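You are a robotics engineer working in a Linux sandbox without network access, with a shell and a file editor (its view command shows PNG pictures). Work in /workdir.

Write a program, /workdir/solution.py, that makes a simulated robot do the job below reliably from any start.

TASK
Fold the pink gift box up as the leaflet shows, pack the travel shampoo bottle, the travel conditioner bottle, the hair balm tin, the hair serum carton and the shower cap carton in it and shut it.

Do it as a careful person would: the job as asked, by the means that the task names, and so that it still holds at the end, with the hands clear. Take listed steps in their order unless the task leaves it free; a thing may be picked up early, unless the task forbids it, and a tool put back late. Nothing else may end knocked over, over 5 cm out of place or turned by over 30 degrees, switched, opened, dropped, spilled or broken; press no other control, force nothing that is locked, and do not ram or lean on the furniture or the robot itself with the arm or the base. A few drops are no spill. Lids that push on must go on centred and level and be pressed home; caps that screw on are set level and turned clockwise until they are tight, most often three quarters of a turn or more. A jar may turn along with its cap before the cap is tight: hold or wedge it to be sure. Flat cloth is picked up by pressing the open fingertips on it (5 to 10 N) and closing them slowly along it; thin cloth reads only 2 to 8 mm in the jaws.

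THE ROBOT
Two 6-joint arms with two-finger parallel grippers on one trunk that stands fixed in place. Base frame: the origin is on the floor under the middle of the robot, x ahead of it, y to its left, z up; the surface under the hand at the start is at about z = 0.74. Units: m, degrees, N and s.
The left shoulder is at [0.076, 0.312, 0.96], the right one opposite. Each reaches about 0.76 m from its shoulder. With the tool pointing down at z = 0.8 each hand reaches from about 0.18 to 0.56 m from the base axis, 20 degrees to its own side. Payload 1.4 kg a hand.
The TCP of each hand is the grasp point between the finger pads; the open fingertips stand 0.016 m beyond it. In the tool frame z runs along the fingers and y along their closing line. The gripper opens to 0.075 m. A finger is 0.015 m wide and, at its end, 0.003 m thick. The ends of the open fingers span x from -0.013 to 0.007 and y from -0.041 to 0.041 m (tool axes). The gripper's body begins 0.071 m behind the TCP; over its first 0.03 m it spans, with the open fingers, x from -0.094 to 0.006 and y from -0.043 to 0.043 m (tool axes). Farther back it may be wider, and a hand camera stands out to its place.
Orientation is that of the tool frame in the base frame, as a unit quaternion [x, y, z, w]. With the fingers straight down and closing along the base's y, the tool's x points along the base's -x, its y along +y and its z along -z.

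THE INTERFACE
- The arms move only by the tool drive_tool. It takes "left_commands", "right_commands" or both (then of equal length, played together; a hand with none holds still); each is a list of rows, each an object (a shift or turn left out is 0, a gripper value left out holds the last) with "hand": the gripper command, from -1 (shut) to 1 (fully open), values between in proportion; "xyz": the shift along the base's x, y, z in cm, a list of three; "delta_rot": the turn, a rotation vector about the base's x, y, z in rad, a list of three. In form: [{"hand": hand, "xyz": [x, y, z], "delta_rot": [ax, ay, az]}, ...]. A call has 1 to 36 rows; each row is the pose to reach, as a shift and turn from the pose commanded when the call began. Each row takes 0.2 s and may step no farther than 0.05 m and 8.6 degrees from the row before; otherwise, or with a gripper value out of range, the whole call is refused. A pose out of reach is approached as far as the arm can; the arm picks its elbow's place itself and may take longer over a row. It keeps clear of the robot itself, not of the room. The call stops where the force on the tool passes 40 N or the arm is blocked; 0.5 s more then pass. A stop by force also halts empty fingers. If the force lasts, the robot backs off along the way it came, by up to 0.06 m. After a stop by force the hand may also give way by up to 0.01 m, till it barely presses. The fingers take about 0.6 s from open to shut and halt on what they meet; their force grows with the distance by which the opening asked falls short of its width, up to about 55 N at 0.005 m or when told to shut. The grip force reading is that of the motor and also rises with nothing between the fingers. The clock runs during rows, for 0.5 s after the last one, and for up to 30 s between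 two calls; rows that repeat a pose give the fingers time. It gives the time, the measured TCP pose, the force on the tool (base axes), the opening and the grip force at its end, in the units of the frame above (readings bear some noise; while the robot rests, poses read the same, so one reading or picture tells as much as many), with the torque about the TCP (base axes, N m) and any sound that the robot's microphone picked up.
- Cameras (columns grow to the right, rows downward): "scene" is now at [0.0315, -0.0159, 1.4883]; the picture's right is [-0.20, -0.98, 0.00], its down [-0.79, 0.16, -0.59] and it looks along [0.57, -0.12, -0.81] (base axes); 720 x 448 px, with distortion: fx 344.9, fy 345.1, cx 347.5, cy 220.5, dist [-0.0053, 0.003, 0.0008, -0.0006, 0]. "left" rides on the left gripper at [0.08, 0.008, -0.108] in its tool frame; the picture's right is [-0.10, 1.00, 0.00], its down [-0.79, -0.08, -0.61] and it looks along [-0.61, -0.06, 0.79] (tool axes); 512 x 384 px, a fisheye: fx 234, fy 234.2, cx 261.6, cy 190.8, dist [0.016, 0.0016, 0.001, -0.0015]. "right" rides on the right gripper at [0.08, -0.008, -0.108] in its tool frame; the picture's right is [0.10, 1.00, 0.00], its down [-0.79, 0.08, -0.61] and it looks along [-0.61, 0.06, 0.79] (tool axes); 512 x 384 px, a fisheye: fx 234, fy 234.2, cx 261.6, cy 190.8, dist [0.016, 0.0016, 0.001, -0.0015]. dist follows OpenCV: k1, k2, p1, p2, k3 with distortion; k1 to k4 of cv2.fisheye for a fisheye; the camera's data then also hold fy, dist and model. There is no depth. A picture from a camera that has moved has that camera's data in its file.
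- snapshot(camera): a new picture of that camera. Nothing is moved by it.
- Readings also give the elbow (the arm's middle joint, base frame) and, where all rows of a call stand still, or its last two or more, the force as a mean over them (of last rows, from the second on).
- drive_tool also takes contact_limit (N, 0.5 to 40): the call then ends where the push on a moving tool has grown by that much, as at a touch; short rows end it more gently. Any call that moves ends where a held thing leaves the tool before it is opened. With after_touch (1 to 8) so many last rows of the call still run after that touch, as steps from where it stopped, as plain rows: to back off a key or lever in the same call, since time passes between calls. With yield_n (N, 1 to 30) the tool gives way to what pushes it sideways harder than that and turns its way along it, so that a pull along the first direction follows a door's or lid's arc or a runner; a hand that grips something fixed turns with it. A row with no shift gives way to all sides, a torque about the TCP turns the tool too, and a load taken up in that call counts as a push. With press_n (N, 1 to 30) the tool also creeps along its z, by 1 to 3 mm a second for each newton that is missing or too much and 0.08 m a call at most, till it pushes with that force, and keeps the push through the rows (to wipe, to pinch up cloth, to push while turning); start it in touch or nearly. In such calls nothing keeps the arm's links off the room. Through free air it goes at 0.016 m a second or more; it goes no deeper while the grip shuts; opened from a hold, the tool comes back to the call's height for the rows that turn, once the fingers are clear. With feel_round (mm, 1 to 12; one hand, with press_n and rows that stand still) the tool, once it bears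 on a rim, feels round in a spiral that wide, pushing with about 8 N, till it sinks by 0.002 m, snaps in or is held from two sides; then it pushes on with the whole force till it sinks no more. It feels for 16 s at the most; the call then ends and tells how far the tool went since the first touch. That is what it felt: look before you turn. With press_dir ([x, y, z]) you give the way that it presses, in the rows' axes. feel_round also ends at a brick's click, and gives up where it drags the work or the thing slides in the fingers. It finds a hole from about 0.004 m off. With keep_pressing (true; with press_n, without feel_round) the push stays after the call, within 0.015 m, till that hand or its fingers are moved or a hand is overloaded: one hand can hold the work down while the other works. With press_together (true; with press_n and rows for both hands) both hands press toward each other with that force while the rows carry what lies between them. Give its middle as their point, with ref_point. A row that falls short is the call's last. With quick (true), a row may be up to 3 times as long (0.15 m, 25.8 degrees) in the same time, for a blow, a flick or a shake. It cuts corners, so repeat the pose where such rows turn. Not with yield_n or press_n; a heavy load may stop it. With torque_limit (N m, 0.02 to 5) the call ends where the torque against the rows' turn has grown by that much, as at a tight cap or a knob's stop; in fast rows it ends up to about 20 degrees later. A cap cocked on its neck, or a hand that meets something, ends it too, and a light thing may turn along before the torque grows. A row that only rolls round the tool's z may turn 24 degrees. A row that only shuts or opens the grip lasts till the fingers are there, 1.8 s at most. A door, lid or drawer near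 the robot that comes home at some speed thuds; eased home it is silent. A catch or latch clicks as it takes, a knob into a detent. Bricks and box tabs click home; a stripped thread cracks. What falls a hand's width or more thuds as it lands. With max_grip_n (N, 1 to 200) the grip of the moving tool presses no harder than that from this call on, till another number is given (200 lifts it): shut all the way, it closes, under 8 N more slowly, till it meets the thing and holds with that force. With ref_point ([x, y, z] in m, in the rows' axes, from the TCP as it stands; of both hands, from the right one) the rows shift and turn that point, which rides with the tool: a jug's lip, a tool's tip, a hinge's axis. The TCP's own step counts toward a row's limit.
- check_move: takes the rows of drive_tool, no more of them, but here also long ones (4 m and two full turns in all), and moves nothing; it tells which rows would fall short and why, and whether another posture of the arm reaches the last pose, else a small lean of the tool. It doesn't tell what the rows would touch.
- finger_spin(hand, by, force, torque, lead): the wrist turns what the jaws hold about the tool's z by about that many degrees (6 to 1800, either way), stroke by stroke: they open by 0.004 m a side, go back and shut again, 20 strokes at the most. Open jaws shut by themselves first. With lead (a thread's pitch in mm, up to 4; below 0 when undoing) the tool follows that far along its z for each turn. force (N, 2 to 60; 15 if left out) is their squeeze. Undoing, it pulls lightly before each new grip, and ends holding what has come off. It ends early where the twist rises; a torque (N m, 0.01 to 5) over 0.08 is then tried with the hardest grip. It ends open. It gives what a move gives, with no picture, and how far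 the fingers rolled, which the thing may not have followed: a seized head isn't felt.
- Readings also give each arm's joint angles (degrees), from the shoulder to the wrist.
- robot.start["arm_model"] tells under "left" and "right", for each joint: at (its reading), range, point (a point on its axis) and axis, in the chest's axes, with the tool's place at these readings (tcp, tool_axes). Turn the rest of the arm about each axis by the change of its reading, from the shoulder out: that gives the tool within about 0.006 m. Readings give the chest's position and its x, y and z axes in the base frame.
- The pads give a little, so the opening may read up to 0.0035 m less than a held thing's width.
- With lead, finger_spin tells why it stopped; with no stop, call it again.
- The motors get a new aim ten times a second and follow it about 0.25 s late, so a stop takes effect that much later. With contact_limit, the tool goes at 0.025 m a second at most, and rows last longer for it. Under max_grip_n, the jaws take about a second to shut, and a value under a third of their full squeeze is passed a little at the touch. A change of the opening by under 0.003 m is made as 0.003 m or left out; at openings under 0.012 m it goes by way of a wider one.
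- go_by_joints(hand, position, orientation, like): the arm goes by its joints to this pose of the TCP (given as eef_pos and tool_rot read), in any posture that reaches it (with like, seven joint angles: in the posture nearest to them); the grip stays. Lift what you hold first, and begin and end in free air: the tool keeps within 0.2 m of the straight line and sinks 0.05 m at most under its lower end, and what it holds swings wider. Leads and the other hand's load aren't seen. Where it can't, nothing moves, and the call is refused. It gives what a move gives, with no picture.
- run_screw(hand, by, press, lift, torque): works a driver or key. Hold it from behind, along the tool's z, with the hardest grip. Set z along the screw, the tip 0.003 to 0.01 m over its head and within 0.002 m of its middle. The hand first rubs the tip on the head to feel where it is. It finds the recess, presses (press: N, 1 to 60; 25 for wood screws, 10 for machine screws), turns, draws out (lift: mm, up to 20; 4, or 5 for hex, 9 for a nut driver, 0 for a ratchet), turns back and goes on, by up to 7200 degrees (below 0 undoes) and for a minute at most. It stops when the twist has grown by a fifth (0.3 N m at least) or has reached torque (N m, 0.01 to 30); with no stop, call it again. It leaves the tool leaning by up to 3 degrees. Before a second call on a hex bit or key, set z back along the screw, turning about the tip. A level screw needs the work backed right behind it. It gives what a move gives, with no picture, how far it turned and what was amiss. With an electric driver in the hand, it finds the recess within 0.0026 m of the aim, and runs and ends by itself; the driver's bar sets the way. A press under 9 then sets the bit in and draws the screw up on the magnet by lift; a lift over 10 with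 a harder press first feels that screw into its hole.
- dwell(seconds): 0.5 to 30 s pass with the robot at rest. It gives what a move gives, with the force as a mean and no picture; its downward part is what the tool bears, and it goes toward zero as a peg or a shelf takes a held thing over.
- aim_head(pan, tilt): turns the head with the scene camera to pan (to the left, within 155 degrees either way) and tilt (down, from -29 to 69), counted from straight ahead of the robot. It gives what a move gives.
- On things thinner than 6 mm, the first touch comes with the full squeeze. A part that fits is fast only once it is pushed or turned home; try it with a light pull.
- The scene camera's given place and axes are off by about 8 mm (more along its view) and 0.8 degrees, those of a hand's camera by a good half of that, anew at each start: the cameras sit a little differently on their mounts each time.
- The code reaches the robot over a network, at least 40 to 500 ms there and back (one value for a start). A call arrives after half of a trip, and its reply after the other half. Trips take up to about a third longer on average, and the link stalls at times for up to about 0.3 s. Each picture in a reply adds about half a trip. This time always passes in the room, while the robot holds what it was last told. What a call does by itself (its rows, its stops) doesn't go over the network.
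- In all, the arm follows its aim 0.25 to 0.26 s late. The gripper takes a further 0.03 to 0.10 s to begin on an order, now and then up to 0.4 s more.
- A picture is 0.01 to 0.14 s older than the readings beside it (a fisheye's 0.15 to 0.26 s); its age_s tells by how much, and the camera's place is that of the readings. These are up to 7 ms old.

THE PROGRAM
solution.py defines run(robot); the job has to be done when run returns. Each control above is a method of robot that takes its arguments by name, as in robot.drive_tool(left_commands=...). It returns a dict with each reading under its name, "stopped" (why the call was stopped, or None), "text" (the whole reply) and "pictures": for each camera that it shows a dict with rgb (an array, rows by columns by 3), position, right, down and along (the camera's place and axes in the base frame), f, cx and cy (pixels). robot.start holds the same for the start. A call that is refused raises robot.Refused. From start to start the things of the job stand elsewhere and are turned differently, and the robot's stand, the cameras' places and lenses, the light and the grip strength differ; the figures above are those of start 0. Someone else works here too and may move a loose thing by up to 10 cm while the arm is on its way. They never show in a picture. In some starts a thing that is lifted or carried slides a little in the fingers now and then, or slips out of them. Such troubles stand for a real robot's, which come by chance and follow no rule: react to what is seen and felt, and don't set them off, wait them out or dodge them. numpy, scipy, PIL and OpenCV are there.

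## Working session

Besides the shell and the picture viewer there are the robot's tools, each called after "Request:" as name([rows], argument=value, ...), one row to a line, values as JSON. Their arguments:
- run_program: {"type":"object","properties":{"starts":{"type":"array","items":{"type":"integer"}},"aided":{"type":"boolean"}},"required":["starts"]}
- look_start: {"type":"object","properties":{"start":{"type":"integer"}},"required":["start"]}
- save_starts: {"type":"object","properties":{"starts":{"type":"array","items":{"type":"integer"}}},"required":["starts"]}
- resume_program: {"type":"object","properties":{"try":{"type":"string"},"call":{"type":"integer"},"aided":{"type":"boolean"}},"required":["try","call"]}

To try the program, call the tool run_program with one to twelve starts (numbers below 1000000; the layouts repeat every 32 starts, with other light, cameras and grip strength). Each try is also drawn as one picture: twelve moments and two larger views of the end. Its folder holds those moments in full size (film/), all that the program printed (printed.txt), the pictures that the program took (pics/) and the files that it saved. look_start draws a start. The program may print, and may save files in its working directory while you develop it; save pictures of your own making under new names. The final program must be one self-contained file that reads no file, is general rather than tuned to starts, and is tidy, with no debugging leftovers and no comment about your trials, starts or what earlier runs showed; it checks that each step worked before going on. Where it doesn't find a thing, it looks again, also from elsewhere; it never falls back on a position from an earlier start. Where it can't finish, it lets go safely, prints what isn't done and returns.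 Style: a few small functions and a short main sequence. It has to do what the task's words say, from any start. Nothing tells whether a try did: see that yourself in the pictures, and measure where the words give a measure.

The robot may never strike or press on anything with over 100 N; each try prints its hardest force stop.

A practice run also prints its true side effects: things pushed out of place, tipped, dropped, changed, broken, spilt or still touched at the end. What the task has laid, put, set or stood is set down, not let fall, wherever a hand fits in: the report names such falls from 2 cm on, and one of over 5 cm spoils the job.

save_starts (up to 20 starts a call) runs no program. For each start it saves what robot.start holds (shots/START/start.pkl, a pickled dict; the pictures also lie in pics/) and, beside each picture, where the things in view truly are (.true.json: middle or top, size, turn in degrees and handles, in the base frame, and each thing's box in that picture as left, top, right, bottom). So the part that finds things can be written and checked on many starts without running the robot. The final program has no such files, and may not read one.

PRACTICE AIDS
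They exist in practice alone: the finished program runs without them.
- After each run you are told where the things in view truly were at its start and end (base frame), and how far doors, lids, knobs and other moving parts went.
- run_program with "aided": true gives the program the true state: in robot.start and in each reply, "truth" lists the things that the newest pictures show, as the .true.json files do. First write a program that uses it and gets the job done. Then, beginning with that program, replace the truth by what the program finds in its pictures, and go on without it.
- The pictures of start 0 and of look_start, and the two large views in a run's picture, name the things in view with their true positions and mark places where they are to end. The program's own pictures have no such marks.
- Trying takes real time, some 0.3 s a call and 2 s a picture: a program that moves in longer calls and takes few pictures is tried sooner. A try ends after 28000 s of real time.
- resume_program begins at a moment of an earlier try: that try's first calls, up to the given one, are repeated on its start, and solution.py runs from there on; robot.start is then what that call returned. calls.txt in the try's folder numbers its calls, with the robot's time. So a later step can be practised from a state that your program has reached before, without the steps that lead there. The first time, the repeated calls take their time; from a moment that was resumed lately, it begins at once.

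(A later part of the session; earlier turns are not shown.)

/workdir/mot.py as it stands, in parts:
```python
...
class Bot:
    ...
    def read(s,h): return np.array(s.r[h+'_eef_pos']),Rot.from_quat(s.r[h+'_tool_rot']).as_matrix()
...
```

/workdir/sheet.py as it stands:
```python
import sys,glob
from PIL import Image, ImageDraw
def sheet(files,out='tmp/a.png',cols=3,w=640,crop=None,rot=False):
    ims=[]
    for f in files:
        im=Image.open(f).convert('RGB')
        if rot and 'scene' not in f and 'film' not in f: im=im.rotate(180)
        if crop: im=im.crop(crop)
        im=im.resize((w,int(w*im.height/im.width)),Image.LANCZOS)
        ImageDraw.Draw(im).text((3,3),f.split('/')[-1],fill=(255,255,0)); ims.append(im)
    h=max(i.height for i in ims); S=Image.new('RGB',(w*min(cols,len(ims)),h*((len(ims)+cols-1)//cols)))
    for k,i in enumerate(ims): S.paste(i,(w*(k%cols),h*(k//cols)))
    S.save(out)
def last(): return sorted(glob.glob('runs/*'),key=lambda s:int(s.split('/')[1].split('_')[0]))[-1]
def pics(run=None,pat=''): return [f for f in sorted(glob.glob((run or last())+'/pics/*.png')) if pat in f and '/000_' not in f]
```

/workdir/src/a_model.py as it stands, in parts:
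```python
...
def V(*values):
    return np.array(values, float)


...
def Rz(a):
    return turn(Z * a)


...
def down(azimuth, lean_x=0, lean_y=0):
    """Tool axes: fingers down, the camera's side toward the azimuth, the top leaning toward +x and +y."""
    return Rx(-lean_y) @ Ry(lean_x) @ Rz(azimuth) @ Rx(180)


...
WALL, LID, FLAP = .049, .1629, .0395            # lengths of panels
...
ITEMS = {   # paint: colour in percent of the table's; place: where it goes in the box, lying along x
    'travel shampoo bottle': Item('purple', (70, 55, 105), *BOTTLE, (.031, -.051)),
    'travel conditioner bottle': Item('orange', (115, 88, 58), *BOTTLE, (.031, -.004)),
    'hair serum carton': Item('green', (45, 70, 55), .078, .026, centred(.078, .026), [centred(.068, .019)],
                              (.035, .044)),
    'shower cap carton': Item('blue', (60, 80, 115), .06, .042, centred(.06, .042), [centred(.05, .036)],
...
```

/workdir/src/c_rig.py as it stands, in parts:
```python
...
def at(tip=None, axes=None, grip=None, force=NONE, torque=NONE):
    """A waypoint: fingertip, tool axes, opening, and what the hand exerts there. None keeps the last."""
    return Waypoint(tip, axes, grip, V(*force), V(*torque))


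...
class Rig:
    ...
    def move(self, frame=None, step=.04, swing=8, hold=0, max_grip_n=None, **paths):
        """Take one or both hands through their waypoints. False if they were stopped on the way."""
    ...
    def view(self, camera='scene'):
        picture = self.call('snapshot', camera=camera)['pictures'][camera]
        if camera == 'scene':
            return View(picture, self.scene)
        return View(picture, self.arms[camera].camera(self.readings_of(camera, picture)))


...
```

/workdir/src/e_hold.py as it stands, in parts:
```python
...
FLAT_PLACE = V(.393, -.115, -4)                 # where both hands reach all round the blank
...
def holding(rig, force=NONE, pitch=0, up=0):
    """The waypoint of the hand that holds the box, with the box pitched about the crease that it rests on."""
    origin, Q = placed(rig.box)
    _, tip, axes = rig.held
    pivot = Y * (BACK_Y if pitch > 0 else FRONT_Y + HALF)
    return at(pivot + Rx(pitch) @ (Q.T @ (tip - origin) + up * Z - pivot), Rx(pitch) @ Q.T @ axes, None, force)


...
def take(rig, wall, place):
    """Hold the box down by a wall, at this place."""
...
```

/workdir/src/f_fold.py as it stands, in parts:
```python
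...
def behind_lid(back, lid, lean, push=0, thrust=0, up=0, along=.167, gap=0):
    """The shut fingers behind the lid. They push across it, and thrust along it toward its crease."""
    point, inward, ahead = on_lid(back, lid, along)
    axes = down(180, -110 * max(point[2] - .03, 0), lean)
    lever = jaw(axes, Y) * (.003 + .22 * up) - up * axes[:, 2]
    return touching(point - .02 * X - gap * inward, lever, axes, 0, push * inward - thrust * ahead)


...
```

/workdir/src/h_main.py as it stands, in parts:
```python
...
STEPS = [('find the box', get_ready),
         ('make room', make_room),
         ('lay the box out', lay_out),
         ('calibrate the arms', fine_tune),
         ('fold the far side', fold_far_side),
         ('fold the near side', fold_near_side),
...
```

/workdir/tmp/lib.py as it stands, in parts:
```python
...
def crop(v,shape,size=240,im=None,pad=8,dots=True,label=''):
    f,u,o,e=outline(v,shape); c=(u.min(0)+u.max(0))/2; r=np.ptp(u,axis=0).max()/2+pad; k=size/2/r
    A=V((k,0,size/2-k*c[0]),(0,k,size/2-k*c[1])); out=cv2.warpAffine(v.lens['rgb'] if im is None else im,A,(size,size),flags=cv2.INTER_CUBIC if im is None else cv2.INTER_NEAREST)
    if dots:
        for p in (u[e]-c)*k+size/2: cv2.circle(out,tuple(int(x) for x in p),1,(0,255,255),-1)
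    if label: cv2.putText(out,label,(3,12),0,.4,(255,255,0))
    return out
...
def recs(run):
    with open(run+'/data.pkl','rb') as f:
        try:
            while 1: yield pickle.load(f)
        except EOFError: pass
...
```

```bash
cd /workdir && cat > tmp/p1.py <<'E'
exec(open('/workdir/tmp/lib.py').read())
for run in sorted(glob.glob('runs/07[0-9]_*')) if len(sys.argv)<2 else sorted(glob.glob(f'runs/{sys.argv[1]}_*')):
    try: n=[r for r in recs(run) if r[0]=='state' and r[1]==19][0][2]
    except IndexError: continue
    L=[r for r in recs(run) if r[0]=='loc' and r[1]>=n][0]; T=L[5]; b=T['box']; Q=Rz(-(b['yaw']-180))[:2,:2]; out=[]
    for name,it in ITEMS.items():
        t=T[name]; p=Q@(V(*t['centre'][:2])-V(*b['centre'][:2])); e=(p-it.place)*1000
        out.append(f"{it.colour[0]}{e[0]:4.0f}{e[1]:4.0f}")
    print(run[5:],'  '.join(out),' box err',((L[2][:2]-b['centre'][:2])*1000).round())
E
python3 tmp/p1.py; for r in runs/07[12]_*; do s=${r##*start}; n=${r#runs/}; echo ${n} $(./sm ${n%%_*} | grep "start$s " | grep -o '|11 [^|]*' | tail -1) : $(./lg ${n%%_*} $s 19 | awk '/releas/{exit} /lift_l|swing/{ if (match($0,/LID[0-9]+/)) printf "%s ", substr($0,RSTART+3,RLENGTH-3); else printf "- "}'); done
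```

```text
070_start12 p   1   2  o   2   2  g   2   1  b   1  -0  w  -0   0  box err [-6. -1.]
070_start17 p  -0   0  o   2  -1  g   1   1  b   2   0  w   1  -0  box err [12. -5.]
070_start19 p   2   2  o   0   1  g   1   2  b  -1  -1  w   5   1  box err [-7.  2.]
071_start20 p  -0   1  o  -1   2  g  -9  -1  b   1  -0  w  -1  -1  box err [-1. -1.]
071_start21 p  -1  -0  o   1   1  g   1   1  b   2  -1  w   0  -2  box err [-3.  8.]
071_start22 p  -1   2  o   1   1  g   1  -0  b   2  -0  w   0   0  box err [1. 5.]
071_start23 p  -0   2  o   3  -0  g   1  -1  b  -1  -1  w   1   0  box err [ -2. -12.]
071_start24 p  -1   1  o   0   1  g   2   1  b   3  -1  w   1  -0  box err [0. 8.]
071_start25 p   1  -0  o  -1   1  g  -1   2  b   1  -1  w   1   2  box err [ 3. 10.]
071_start26 p   4   1  o   1   1  g  -0   2  b   4   0  w  -5  -1  box err [-4.  8.]
071_start27 p   2   0  o   0   1  g   0  -0  b   1  -0  w   0  -1  box err [-1.  2.]
072_start28 p   4   0  o   3   2  g   3   3  b   4   1  w  -2   2  box err [-3. -2.]
072_start29 p  -0   1  o   1   2  g  -0  -0  b   2  -0  w  -0  -1  box err [-9.  3.]
072_start31 p   2   2  o   1   2  g   2   1  b  10  -0  w   2   1  box err [ 4. -3.]
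072_start32 p   1   1  o  -1  -0  g   0   0  b   1  -1  w   1  -1  box err [-2.  3.]
072_start33 p   2   1  o   0   1  g   0  -0  b   3  -1  w   0  -1  box err [ -5. -12.]
072_start34 p   0   2  o   0   0  g   2  -0  b   1  -1  w   1   1  box err [7. 1.]
072_start35 p  -1   2  o   1   1  g   1   2  b -13  -1  w  -1   1  box err [-11.  -0.]
072_start36 p   2   1  o   2   1  g   1   1  b   2  -0  w  -3   0  box err [ 1. -2.]
072_start37 p  -0   2  o   2   1  g   2   2  b   4   1  w -15  14  box err [-0. -9.]
072_start38 p   1   0  o   0  -1  g   0  -0  b   2  -3  w   3  -2  box err [ 0. -7.]
072_start52 p   2   4  o   2   2  g  -4  -0  b   4   1  w   3  -0  box err [3. 4.]
071_start20 |11 BW40 LID17 : - 10 - 21 30 37
071_start21 |11 BW40 LID16 : - - 7 18 25 31
071_start22 |11 BW39 LID28 : - 13 - 29 43 50
071_start23 |11 BW40 LID20 : - 10 - 21 30 37
071_start24 |11 BW38 : - - 5 13 17 21
071_start25 |11 BW90 : - - 5 14 17 21
071_start26 |11 BW38 LID13 : - - 6 18 24 30
071_start27 |11 BW40 LID24 : - 12 - 26 38 47
072_start28 |11 BW40 LID21 : - 9 - 20 28 34
072_start29 |11 BW40 LID17 : - 6 - 19 26 32
072_start30 |11 BW40 LID19 :
072_start31 |11 BW90 LID17 : 6 - - 21 30 35
072_start32 |11 BW39 LID15 : 6 9 - 20 28 35
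072_start33 |11 BW40 LID28 : 7 11 - 31 47 53
072_start34 |11 BW42 LID25 : - 16 14 35 54 73
072_start35 |11 BW39 LID15 : - 8 - 18 24 30
072_start36 |11 BW40 LID19 : - 9 - 20 28 35
072_start37 |11 BW40 LID20 : - - 8 24 35 41
072_start38 |11 BW40 LID18 : 6 9 - 19 27 33
072_start52 |11 BW40 LID16 : - - 7 20 28 34
```

```bash
cd /workdir && ./lg 072 30 18 | grep -n -i 'white\|==' | cut -c1-170 | head -40
```

```text
1:== 18 pack the items call 309 robot 613s
2: = find_items green[4 -2 -1] white[2 -1 0] blue[1 -2 0] orange[0 -1 0] purple[0 -3 -2]
5: = find_items white[1 5 0] blue[2 2 4] orange[-1 3 -4] purple[3 4 -2]
14: = find_items green[4 -2 -1] white[1 0 0] blue[1 -2 0] orange[0 -1 0] purple[0 1 2]
16: = find_items blue[2 1 0] orange[-1 1 -2] white[2 0 0]
19:330 grasp:923 l[-1 1 0]F[0 -1 1]o50 | white[301 173 68 -157 1]
21:332 put:941 l[-16 55 2]a19F[-2 2 0]o34 | white[328 63 52 -121 6] STOP stopped in row 7 (left hand): the held thing left the tool; the commanded pose i
36:353 put:941 l[0 1 -1]F[2 -1 0]o41 | white[326 24 18 -95 81] blue[359 36 67 -2 1]
37:354 put:941 l[5 -4 16]F[1 -1 -9]o41 | white[322 22 18 -91 83] blue[358 31 21 -3 45]
38:355 put:941 l[-1 -3 -1]F[0 0 0]o41 | box[-4 0 1 1 0] purple[428 -61 3 -1 0] white[319 23 18 -90 82] blue[352 37 68 -2 46]
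40:357 put:941 l[-2 1 0]F[0 0 2]o41 | box[-6 1 1 2 0] white[316 23 18 -90 82] blue[351 30 69 -2 46]
126:== -> False RS89 LS89 RF90 LF90 RB94 LB88 FW90 WT80 IW99 BW3 LID6 RW99 LW98 FL65
128:== 18 pack the items call 475 robot 932s
136:== -> False RS89 LS89 RF90 LF90 RB94 LB88 FW90 WT80 IW99 BW3 LID6 RW99 LW98 FL65
138:== 18 pack the items call 487 robot 958s
145:== -> False RS89 LS89 RF90 LF90 RB94 LB88 FW90 WT80 IW99 BW3 LID6 RW99 LW98 FL65
147:== 18 pack the items call 499 robot 984s
154:== -> False RS89 LS89 RF90 LF90 RB94 LB88 FW90 WT80 IW99 BW3 LID6 RW99 LW98 FL65
156:== 18 pack the items call 511 robot 1010s
164:== -> False RS89 LS89 RF90 LF90 RB94 LB88 FW90 WT80 IW99 BW3 LID6 RW99 LW98 FL65
166:== end robot 1036s from 20:39:52
```

```bash
cd /workdir && ./lg 072 30 18 | sed -n '15,36p' | cut -c1-200; echo; ./lg 072 37 18 | grep -n -i -B4 -A4 'put.*white' | cut -c1-170 | head -40; echo;  ./lg 072 35 18 | grep -i -B3 -A3 'put.*blue' | cut -c1-200 | head -30
```

```text
 = locate err[1 1 0] 
 = find_items blue[2 1 0] orange[-1 1 -2] white[2 0 0]
328 grasp:921 l[1 1 2]F[1 -1 0]o75
329 set_gr642 l[0 2 0]F[1 0 0]o50
330 grasp:923 l[-1 1 0]F[0 -1 1]o50 | white[301 173 68 -157 1]
 = locate err[1 1 0] 
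332 put:941 l[-16 55 2]a19F[-2 2 0]o34 | white[328 63 52 -121 6] STOP stopped in row 7 (left hand): the held thing left the tool; the commanded pose i
333 settle649 l[1 1 1]F[0 1 0]o18
334 set_gr642 l[0 1 -1]F[-1 -1 1]o56
335 let_go933 l[0 0 -1]F[-1 -1 1]o56
 = find_items green[5 -2 -1] blue[1 -2 0] orange[0 -1 0] purple[0 -1 0]
 = find_items blue[2 1 0] orange[-1 2 -2] purple[0 0 0]
 = find_items orange[1 2 -2] purple[-1 1 2]
 = find_items green[4 1 1] purple[0 -1 0]
 = find_items orange[1 0 0] blue[2 -1 0] purple[0 -1 0] green[6 8 -1]
 = locate err[1 1 0] 
 = find_items blue[2 2 0]
349 grasp:921 l[1 -1 3]F[1 0 0]o66
350 set_gr642 l[0 0 1]F[0 1 0]o41
351 grasp:923 l[-1 0 0]F[3 0 0]o41 | blue[378 249 67 -89 0]
 = locate err[1 1 0] 
353 put:941 l[0 1 -1]F[2 -1 0]o41 | white[326 24 18 -95 81] blue[359 36 67 -2 1]

56-361 grasp:921 l[-1 -1 -1]F[-4 0 0]o75
57-362 set_gr642 l[0 -2 -1]F[3 0 1]o46 | white[543 310 0 -132 1]
58-363 grasp:923 l[-9 -2 -10]F[-2 -1 1]o46 | white[534 310 59 -132 0]
59- = locate err[0 -9 1] 
60:365 put:941 l[-2 -2 -3]F[2 -3 0]o46 | box[-3 -3 1 3 0] purple[426 -62 3 180 0] orange[428 -16 3 -180 0] white[327 -26 68 179 1] green[432 33 3 0 0] blue[353 30 2 180 0
61:366 put:941 l[1 -3 4]F[0 0 -1]o46 | white[330 -29 10 179 2]
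62-367 set_gr642 l[1 -3 3]F[0 -1 -1]o56 | white[330 -29 3 179 0]
63-368 let_go933 l[0 0 -1]F[1 -1 0]o56
64- = find_items blue[0 -10 0] green[2 -10 0] orange[0 -10 2] purple[2 -8 0]
65- = locate err[0 -9 0] 

352 set_gr642 l[0 0 1]F[-4 -1 -2]o40
353 grasp:923 l[3 0 4]F[3 0 0]o40 | blue[539 262 54 175 2]
 = locate err[-11 -1 0] 
355 put:941 l[-1 0 -2]F[-2 1 0]o40 | blue[404 -5 117 175 11] STOP stopped in row 9 (left hand): the arm was blocked; the commanded pose is now the
356 settle649 l[8 -6 8]F[-1 0 0]o40 | blue[392 5 105 175 8]
357 put:941 l[0 -2 1]F[0 -1 1]o40 | box[10 1 1 0 0] blue[354 36 5 175 0]
358 set_gr642 l[1 -2 1]F[0 1 -1]o48 | blue[354 36 2 175 0]
359 let_go933 l[-2 0 -4]F[0 0 0]o48
 = find_items white[-8 67 0] green[-9 -1 3] orange[-9 -1 1] purple[-11 -2 2]
```

```bash
cd /workdir && ./lg 072 33 11; ./lg 072 34 11; ./lg 071 24 11; ./lg 072 35 19 | tail -22
```

```text
== 11 raise the back wall call 243 robot 563s
244 raise_1422 l[-4 4 -5]F[-1 0 1]o9 r[0 -2 1]F[0 0 0]o0 | box[4 16 22 0 10] IW99
245 raise_1425 r[-5 7 1]F[-2 1 2]o0
246 raise_1426 l[-7 7 -9]F[1 -2 -8]o9 r[-4 7 2]F[1 1 0]o0 | box[4 17 1 0 0] LID6
247 raise_1427 r[1 2 1]F[-1 0 -2]o0 | LID44
248 raise_1429 r[0 0 4]F[1 1 -1]o0 | BW43 LID42
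249 raise_1431 r[-1 10 8]F[1 3 -4]o0 | BW89 LID28
250 raise_1432 r[1 0 0]F[2 -1 0]o0 | BW40
 = locate err[-3 -12 0] BW45/40 LID22/28
== -> True RS90 LS89 RF90 LF90 RB95 LB90 FW90 WT82 IW99 BW40 LID28
== 11 raise the back wall call 241 robot 479s
242 raise_1422 l[-4 4 -5]F[-1 0 0]o9 r[-2 0 2]F[0 0 0]o0 | box[-6 4 22 1 11] LID-1
243 raise_1425 r[-4 9 1]F[1 -2 -1]o0
244 raise_1426 l[-6 5 -8]F[0 -3 -10]o9 r[-4 9 1]F[-1 0 0]o0 | box[-6 2 1 1 0] LID6
245 raise_1427 r[4 1 3]F[0 1 0]o0 | LID42
246 raise_1429 r[0 0 2]F[0 3 -1]o0 | BW41 LID56
247 raise_1431 r[2 9 11]F[-1 5 -6]o0 | BW91 LID25 LB91
248 raise_1432 r[-1 2 0]F[-2 1 0]o0 | BW42 LB89
 = locate err[7 -1 -1] BW48/42 LID30/25
== -> True RS90 LS89 RF90 LF90 RB94 LB89 FW90 WT80 IW100 BW42 LID25
== 11 raise the back wall call 210 robot 368s
211 raise_1421 l[-4 5 -5]F[0 1 0]o9 r[2 -1 2]F[-1 0 0]o0 | box[-2 -4 23 0 11]
212 raise_1424 r[-3 8 -1]F[0 0 1]o0
213 raise_1425 l[-4 5 -9]F[-1 -1 -10]o9 r[-2 9 0]F[0 1 2]o0 | box[2 -6 1 0 0] LID7
214 raise_1426 r[0 1 0]F[-1 0 0]o0 | LID21
215 raise_1428 r[-2 2 4]F[0 1 0]o0 | BW56 LID9
216 raise_1430 r[0 7 9]F[-1 4 -5]o0 | BW90 LB91
217 raise_1431 r[-1 1 -1]F[2 -1 0]o0 | LID7 BW38 LB89
 = locate err[-2 9 0] BW37/38 LID8/7
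== -> True RS89 LS89 RF90 LF90 RB91 LB89 FW90 WT81 IW99 BW38 LID7
384 swing_1585 r[-2 -1 -2]F[0 0 -2]o30 | LID69
 = locate err[-11 -2 0] 
386 tuck_f1615 l[-1 -1 -1]F[0 -1 0]o67 | box[11 1 1 0 0]
387 tuck_f1616 r[1 4 4]F[1 0 -1]o0 | BW90
388 lead_f1600 l[-2 -2 -2]F[0 0 -1]o62 r[1 4 4]F[1 1 -1]o0 | FL77 LID71
389 lead_f1600 l[-2 0 -5]F[-2 -1 -1]o57 r[1 5 4]F[-2 2 -1]o0 | FL90
390 lead_f1600 l[-2 -1 -3]F[-1 -3 -1]o52 r[1 5 4]F[1 4 0]o0 | FL105 LID74
391 lead_f1600 l[-2 -2 -3]F[-3 -2 0]o52 r[1 5 4]F[1 4 -1]o0 | LID77
392 lead_f1600 l[-2 -2 -3]F[-1 -3 0]o52 r[1 5 4]F[0 4 0]o0 | LID80
393 lead_f1600 l[-2 -2 -2]F[-1 -2 0]o52 r[1 5 4]F[1 3 0]o0 | LID83
394 lead_f1600 l[-2 -2 0]F[0 -3 0]o52 r[1 5 3]F[1 3 -1]o0 | LID85
395 tuck_f1620 l[-3 -2 -2]F[1 0 -1]o62 r[1 4 3]F[0 0 0]o0 | box[10 6 1 -1 0] purple[436 -48 3 -5 0] orange[442 -2 3 175 0] green[450 47 3 -6 0] blue[356 45 2 172 0] RB89 BW87 FL91
396 tuck_f1622 l[-3 -4 11]F[1 0 -14]o59 | LID87
397 tuck_f1623 l[-3 -4 10]F[1 -1 -16]o59 r[1 7 4]F[0 1 0]o0
398 tuck_f1624 l[-2 1 -4]F[0 0 0]o59 r[0 1 -1]F[0 -1 0]o0
399 stand_1130 l[0 0 0]F[1 0 0]o59 r[0 0 0]F[-1 -1 1]o0
400 stand_1130 l[0 1 -3]F[0 1 1]o59 r[-2 0 -2]F[0 -1 1]o0
401 stand_1130 l[-1 -1 -1]F[-1 0 0]o59 r[0 1 -1]F[-2 -1 1]o0
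 = find_items none
 = recognise 0 {'back': 90, 'lid': 90, 'flap': 90}
== -> True RS90 LS89 RF90 LF90 RB89 LB89 FW90 WT80 IW100 BW87 LID86 RW100 LW98 FL91
== end robot 739s from 20:37:20
```

```bash
cd /workdir && for r in runs/07[12]_*; do s=${r##*start}; n=${r#runs/}; echo ${n#0} $(./lg ${n%%_*} $s 11 | grep raise_ | sed -n '3,7p' | sed -E 's/^[0-9]+ raise_[0-9]+ //; s/l\[[^]]*\](a[0-9]+)?F\[[^]]*\]o[0-9]+ //; s/o0//; s/box\[[^]]*\]//; s/ \| / /' | tr '\n' ';'); done
```

```text
71_start20 r[-4 9 1]F[0 1 1] FW90 LID6;r[4 1 4]F[0 2 0] LID40;r[2 -1 6]F[1 1 -2] BW49 LID22;r[2 8 8]F[0 4 -4] BW90 LID19;r[-1 1 0]F[0 -1 1] BW40 LID17;
71_start21 r[-3 9 1]F[-1 2 0] LID6;r[3 2 3]F[0 1 -1] LID38;r[0 0 5]F[2 0 0] BW51 LID19;r[0 8 8]F[-1 4 -5] BW90;r[-2 3 0]F[2 -1 1] BW40 LID16;
71_start22 r[-4 9 1]F[1 0 0] LID6;r[1 2 3]F[0 1 0] LID42;r[1 -1 5]F[1 1 -1] BW43 LID38;r[0 10 9]F[0 2 -4] BW89 LID28;r[-2 1 2]F[1 0 0] BW39;
71_start23 r[-4 8 0]F[-1 2 0] FW90 LID6;r[3 1 1]F[0 1 0] LID46;r[2 -2 4]F[2 1 -1] BW47 LID25;r[2 9 9]F[0 4 -4] BW90 LID23 LB91;r[0 1 1]F[-1 1 0] BW40 LID20;
71_start24 r[-2 9 0]F[0 1 2] LID7;r[0 1 0]F[-1 0 0] LID21;r[-2 2 4]F[0 1 0] BW56 LID9;r[0 7 9]F[-1 4 -5] BW90 LB91;r[-1 1 -1]F[2 -1 0] LID7 BW38 LB89;
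71_start25 r[-2 7 2]F[1 0 1] LID7;r[-1 -1 0]F[0 0 -1] LID21;r[-2 1 4]F[1 1 -1] BW57 LID9;r[-1 4 8]F[0 5 -5] BW90;r[1 2 1]F[0 -2 2];
71_start26 r[-4 8 1]F[0 0 0] FW90 LID6;r[5 4 6]F[0 2 0] LID31;r[0 0 4]F[1 1 -1] BW51 LID14;r[1 9 8]F[0 5 -3] BW90;r[-1 2 1]F[1 -2 1] BW38;
71_start27 r[-2 8 0]F[0 0 0] LID6;r[4 1 1]F[0 2 -1] LID47;r[3 -2 3]F[0 1 0] BW44 LID32;r[3 9 8]F[-1 4 -6] BW90 LID24;r[-1 2 -1]F[1 -1 0] BW40;
72_start28 r[-2 8 1]F[-1 1 0] FW90 LID6;r[3 2 2]F[1 1 0] LID43;r[1 -2 6]F[0 2 -1] BW48 LID23;r[1 10 8]F[0 4 -4] BW91 LID21 LB92;r[-2 5 1]F[1 -1 0] BW40;
72_start29 r[-4 8 0]F[-1 0 1] LID6;r[3 2 3]F[0 1 1] LID39;r[3 -3 5]F[1 1 0] BW47 LID20;r[3 9 8]F[0 4 -5] BW90 LID18;r[-1 2 2]F[2 -1 2] BW40;
72_start30 r[-4 9 0]F[0 1 0] LID6;r[3 2 2]F[-1 1 0] LID43;r[1 -2 2]F[0 2 0] BW44 LID23;r[0 12 8]F[0 3 -4] BW90 LID20;r[0 2 -1]F[0 -1 1] BW40;
72_start31 r[-4 9 0]F[1 1 0] LID6;r[4 1 5]F[0 1 0] LID36;r[1 0 4]F[1 1 -1] BW50 LID20;r[0 9 8]F[1 5 -4] BW90 LB91;r[-2 2 -1]F[1 -2 1] LID17;
72_start32 r[-4 9 0]F[2 1 1] LID7;r[5 3 5]F[1 0 -1] LID35;r[0 0 5]F[1 1 0] BW51 LID19;r[1 8 8]F[0 5 -4] BW90;r[-1 3 1]F[2 -2 0] LID15 BW39;
72_start33 r[-4 7 2]F[1 1 0] LID6;r[1 2 1]F[-1 0 -2] LID44;r[0 0 4]F[1 1 -1] BW43 LID42;r[-1 10 8]F[1 3 -4] BW89 LID28;r[1 0 0]F[2 -1 0] BW40;
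72_start34 r[-4 9 1]F[-1 0 0] LID6;r[4 1 3]F[0 1 0] LID42;r[0 0 2]F[0 3 -1] BW41 LID56;r[2 9 11]F[-1 5 -6] BW91 LID25 LB91;r[-1 2 0]F[-2 1 0] BW42 LB89;
72_start35 r[-3 9 0]F[0 2 0] LID6;r[4 3 4]F[1 1 -2] LID37 BW72;r[1 0 4]F[2 0 1] BW49 LID18;r[1 10 8]F[0 3 -4] BW90 LB91;r[0 1 0]F[1 -1 2] BW39 LID15 LB88;
72_start36 r[-4 9 -1]F[-1 1 0] LID6;r[2 1 3]F[0 0 -1] LID43;r[1 0 5]F[0 1 0] BW50 LID23;r[1 9 8]F[0 5 -4] BW90 LID20;r[-2 2 -1]F[2 -2 0] BW40;
72_start37 r[-3 9 1]F[-1 -1 1] LID6;r[3 3 3]F[0 1 0] LID43;r[2 -1 7]F[-1 3 -2] BW47 LID29;r[1 10 8]F[0 4 -4] BW90 LID24;r[-3 0 0]F[2 -2 0] BW40 LID20;
72_start38 r[-3 7 2]F[0 0 0] LID6;r[1 1 3]F[0 1 0] LID41;r[1 -2 3]F[2 1 0] BW49 LID21;r[1 8 8]F[-1 5 -5] BW90;r[-1 4 0]F[1 -1 1] LID18 BW40;
72_start52 r[-4 9 0]F[0 0 1] LID6;r[3 2 4]F[1 0 -1] LID39;r[1 -1 4]F[1 1 0] BW50 LID20;r[1 8 8]F[0 4 -5] BW91 LB92;r[0 3 0]F[2 -1 1] LID16 BW40;
```

```bash
cd /workdir && cat > tmp/x.py <<'E'
def raise_back_wall(rig):
    def at_edge(back, lid, *forces):
        return behind_lid(back, lid, -35, *forces, up=.035, along=LID + FLAP)
    take(rig, 'front', FLAT_PLACE)
    rig.move(left=[holding(rig), holding(rig, pitch=-12, up=.002)],
             right=[at(V(0, -.3, .1), down(180, 0, -30), 0), at(V(-.02, -.36, .1), down(180, 0, -35)),
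                    at(V(-.02, -.36, .012))])
    rig.move(step=.012, right=[at_edge(7, 4, 0, 1.5), at_edge(7, 4, 0, 2.5)])
    rig.move(left=[holding(rig), holding(rig, (0, -1, -12))], right=[at_edge(7, 4, .5, 2.5)])
    rig.move(step=.025, hold=5, right=[at_edge(25, 15, .7, 2), at_edge(42, 28, .8, 1.5), behind_lid(55, 40, -30, 1, .5),
                                       behind_lid(64, 48, -25, 1)])
    rig.view()
    rig.move(step=.025, right=[behind_lid(50, 28, -48, .3), behind_lid(50, 26, -48, .4, along=.09),
                               behind_lid(55, 22, -48, 1, along=.005)])
    rig.view(); rig.view('right'); rig.view('left')
    rig.move(right=[behind_lid(55, 22, -48, 1, along=.005)],hold=5)
    rig.view()
    return True
STEPS[11]=(STEPS[11][0],raise_back_wall)
E
./mk -x tmp/x.py -r '072:34:11:12'
```

```text
runs/072_start34 call 241 time 479
```

Request:
resume_program(try="072_start34", call=241, aided=true)

```text
start 34: the program ran to its end; ended at 498 s after 11 calls; force stops 0; side effects: care box front is still touched; care box inner is still touched; care box lid is still touched; picture: runs/073_start34/film.png
truly, at the start (base frame, m): pink gift box middle [0.405, -0.216, 0.741], turned -142.0 degrees; travel shampoo bottle middle [0.409, 0.049, 0.75], turned -15.0 degrees; pink gift box inside top [0.406, -0.217, 0.743], turned -142.0 degrees; travel conditioner bottle middle [0.402, 0.155, 0.75], turned -165.0 degrees; hair balm tin middle [0.522, 0.046, 0.75], turned 54.0 degrees; hair serum carton middle [0.623, -0.026, 0.75], turned 170.0 degrees; shower cap carton middle [0.55, 0.176, 0.749], turned 145.0 degrees; pink gift box front wall middle [0.336, -0.128, 0.741], turned to -0.0 degrees (shut 90.0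, open 0.0); pink gift box wall top middle [0.319, -0.106, 0.741], turned to -0.0 degrees (shut 90.0, open 0.0); pink gift box right front ear middle [0.244, -0.199, 0.741], turned to -0.0 degrees (shut 90.0, open 0.0); pink gift box right side middle [0.313, -0.287, 0.741], turned to 0.0 degrees (shut 90.0, open 0.0); pink gift box inner wall middle [0.302, -0.084, 0.741], turned to 0.0 degrees (shut 90.0, open 0.0); pink gift box left front ear middle [0.427, -0.055, 0.741], turned to -0.0 degrees (shut 90.0, open 0.0); pink gift box left side middle [0.496, -0.144, 0.741], turned to 0.0 degrees (shut 90.0, open 0.0); pink gift box back wall middle [0.473, -0.303, 0.741], turned to -0.0 degrees (shut 90.0, open 0.0); pink gift box right back ear middle [0.382, -0.374, 0.741], turned to 0.0 degrees (shut 90.0, open 0.0)
truly, at the end (base frame, m): pink gift box middle [0.386, -0.108, 0.741], turned 176.0 degrees; travel shampoo bottle middle [0.369, 0.19, 0.75], turned -90.0 degrees; pink gift box inside top [0.386, -0.11, 0.743], turned 176.0 degrees; travel conditioner bottle middle [0.294, 0.19, 0.75], turned 91.0 degrees; hair balm tin middle [0.45, 0.169, 0.75], turned -8.0 degrees; hair serum carton middle [0.437, 0.255, 0.75], turned 90.0 degrees; shower cap carton middle [0.55, 0.176, 0.749], turned 145.0 degrees; pink gift box right front ear middle [0.329, -0.021, 0.766], turned to 89.9 degrees (shut 90.0, open 0.0); pink gift box inner wall middle [0.391, -0.029, 0.767], turned to 100.3 degrees (shut 90.0, open 0.0); pink gift box front wall middle [0.392, -0.022, 0.766], turned to 90.4 degrees (shut 90.0, open 0.0); pink gift box wall top middle [0.391, -0.026, 0.791], turned to 80.2 degrees (shut 90.0, open 0.0); pink gift box back wall middle [0.378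, -0.213, 0.758], turned to 41.7 degrees (shut 90.0, open 0.0); pink gift box lid middle [0.378, -0.221, 0.855], turned to 55.3 degrees (shut 90.0, open 0.0); pink gift box right back ear middle [0.316, -0.185, 0.766], turned to 93.7 degrees (shut 90.0, open 0.0); pink gift box right side middle [0.294, -0.102, 0.766], turned to 89.9 degrees (shut 90.0, open 0.0); pink gift box right lid wing middle [0.272, -0.213, 0.858], turned to 1.2 degrees (shut 90.0, open 0.0)
truly, parts that move: pink gift box front wall turns from 90 (shut) to 0 (open) degrees: -0 at the start, -0 to 90.7 on the way, 90.4 at the end; pink gift box wall top turns from 90 (shut) to 0 (open) degrees: -0 at the start, -0.3 to 98.1 on the way, 80.2 at the end; pink gift box right front ear turns from 90 (shut) to 0 (open) degrees: -0 at the start, -13.3 to 154.4 on the way, 89.9 at the end; pink gift box right side turns from 90 (shut) to 0 (open) degrees: 0 at the start, -0.1 to 142.5 on the way, 89.9 at the end; pink gift box inner wall turns from 90 (shut) to 0 (open) degrees: 0 at the start, 0 to 109.2 on the way, 100.3 at the end; pink gift box left front ear turns from 90 (shut) to 0 (open) degrees: -0 at the start, -15 to 151.9 on the way, 89.9 at the end; pink gift box left side turns from 90 (shut) to 0 (open) degrees: 0 at the start, 0 to 143.4 on the way, 88.8 at the end; pink gift box back wall turns from 90 (shut) to 0 (open) degrees: -0 at the start, -0.1 to 41.7 on the way, 41.7 at the end
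```

```bash
cd /workdir && cat runs/073_start34/log.txt | tail -16 | cut -c1-200; python3 -c "
from sheet import sheet
import glob
from PIL import Image
fs=sorted(glob.glob('runs/073_start34/pics/*.png'))[-5:]; print(fs)
ims=[Image.open(fs[0]).crop((300,60,620,330)).resize((640,540)),Image.open(fs[1]).crop((300,60,620,330)).resize((640,540)),Image.open(fs[2]).resize((640,480)),Image.open(fs[3]).resize((640,480))]
S=Image.new('RGB',(1280,1020))
for k,i in enumerate(ims): S.paste(i,(640*(k%2),540*(k//2)))
S.save('tmp/a.png')
"
```

```text
box[-7 -1 1 1 0] purple[369 190 0 -90 0] orange[294 190 0 91 0] white[450 169 0 -8 0] green[437 255 0 90 0] blue[550 176 -1 145 0] RF90 IW100 FW90 WT80 LB89 RS90 LF90 LS89
== 11 raise the back wall call 241 robot 479s real 727s
242 483s attempt>raise_back_wall:1709  l[-4 4 -6]a2F[-1 1 0]o9 r[-2 -1 2]a0F[1 0 0]o0 | box[-7 4 21 1 11]
243 484s attempt>raise_back_wall:1712  r[-3 7 1]a2F[-1 0 0]o0 | 
244 486s attempt>raise_back_wall:1713  l[-6 6 -8]a2F[2 -3 -10]o9 r[-4 9 1]a2F[-1 1 0]o0 | box[-6 3 1 1 0] LID6
245 491s attempt>raise_back_wall:1714  r[3 1 3]a1F[1 1 0]o0 | LID44
246 491s raise_back_wall>view:689 scene  | 
247 495s attempt>raise_back_wall:1717  r[-1 1 3]a1F[2 1 0]o0 | BW42 LID57 RB94
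248 495s raise_back_wall>view:689 scene  | 
249 495s raise_back_wall>view:689 right  | 
250 495s raise_back_wall>view:689 left  | 
251 498s attempt>raise_back_wall:1720  r[-1 0 3]a1F[1 2 0]o0 | 
252 498s raise_back_wall>view:689 scene  | 
== -> True RS90 LS89 RF90 LF90 RB94 LB89 FW90 WT80 IW100 BW42 LID55
== end robot 498s real 775s from 21:20:29
['runs/073_start34/pics/288_scene.png', 'runs/073_start34/pics/290_scene.png', 'runs/073_start34/pics/291_right.png', 'runs/073_start34/pics/292_left.png', 'runs/073_start34/pics/294_scene.png']
```

View /workdir/tmp/a.png

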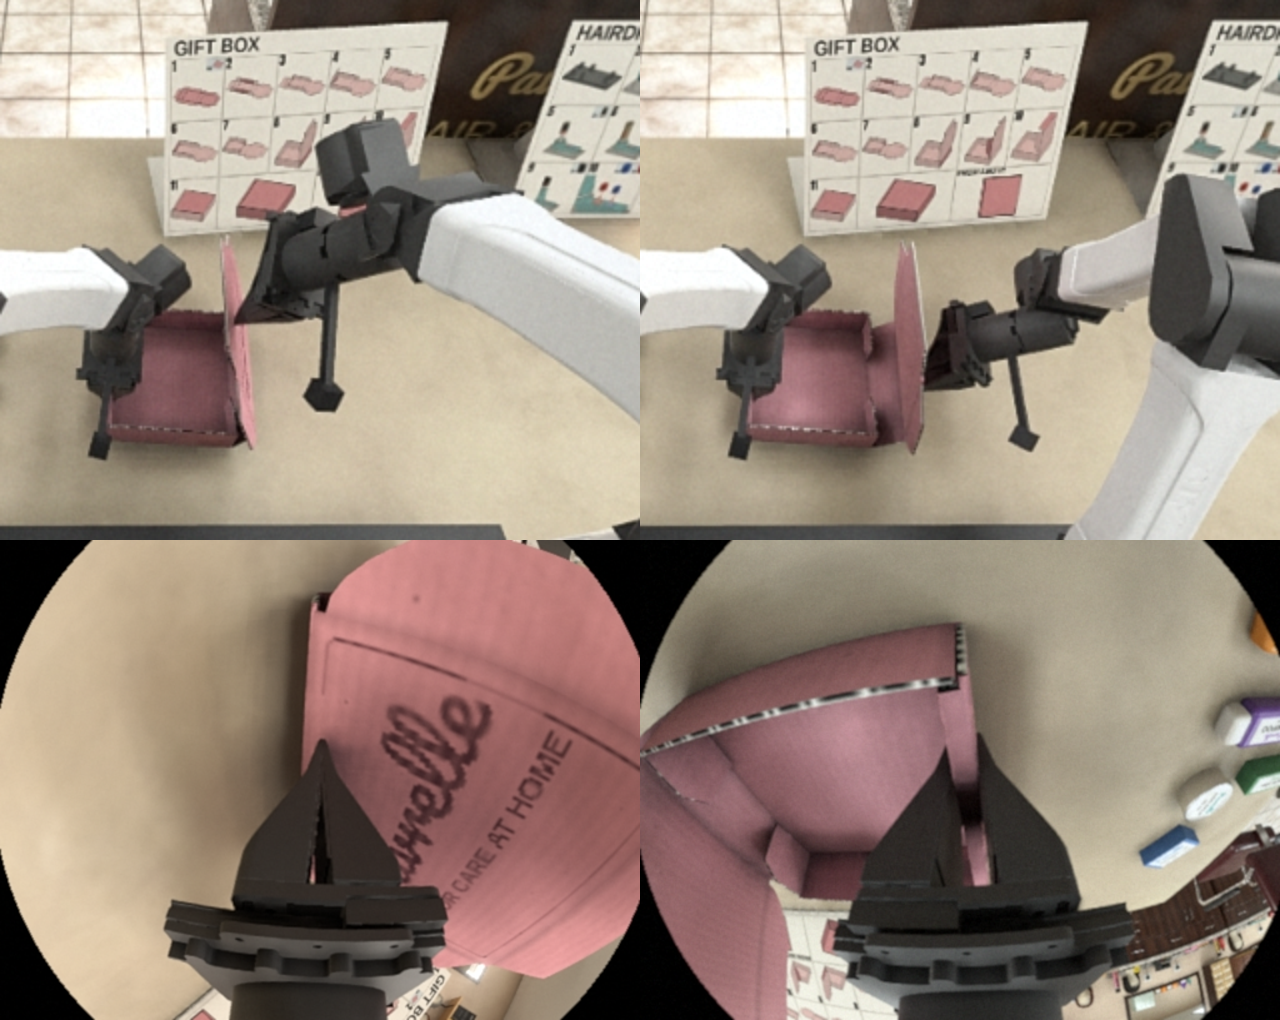

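```bash
cd /workdir && cat > tmp/x.py <<'E'
def raise_back_wall(rig):
    def at_edge(back, lid, *forces):
        return behind_lid(back, lid, -35, *forces, up=.035, along=LID + FLAP)
    take(rig, 'front', FLAT_PLACE)
    rig.move(left=[holding(rig), holding(rig, pitch=-12, up=.002)],
             right=[at(V(0, -.3, .1), down(180, 0, -30), 0), at(V(-.02, -.36, .1), down(180, 0, -35)),
                    at(V(-.02, -.36, .012))])
    rig.move(step=.012, right=[at_edge(7, 4, 0, 1.5), at_edge(7, 4, 0, 2.5)])
    rig.move(left=[holding(rig), holding(rig, (0, -1, -12))], right=[at_edge(7, 4, .5, 2.5)])
    rig.move(step=.025, right=[at_edge(25, 15, .7, 2)])
    rig.move(step=.025, right=[behind_lid(40, 20, -45, .7, along=.13)])
    for b,l,a in ((55,16,.135),(72,20,.141),(84,20,.145),(90,25,.15)):
        rig.move(step=.025, right=[behind_lid(b, l, -40, 1, along=a)])
        rig.view('right')
    return True
STEPS[11]=(STEPS[11][0],raise_back_wall)
E
./mk -x tmp/x.py -r '072:34:11:12'
```

```text
runs/072_start34 call 241 time 479
```

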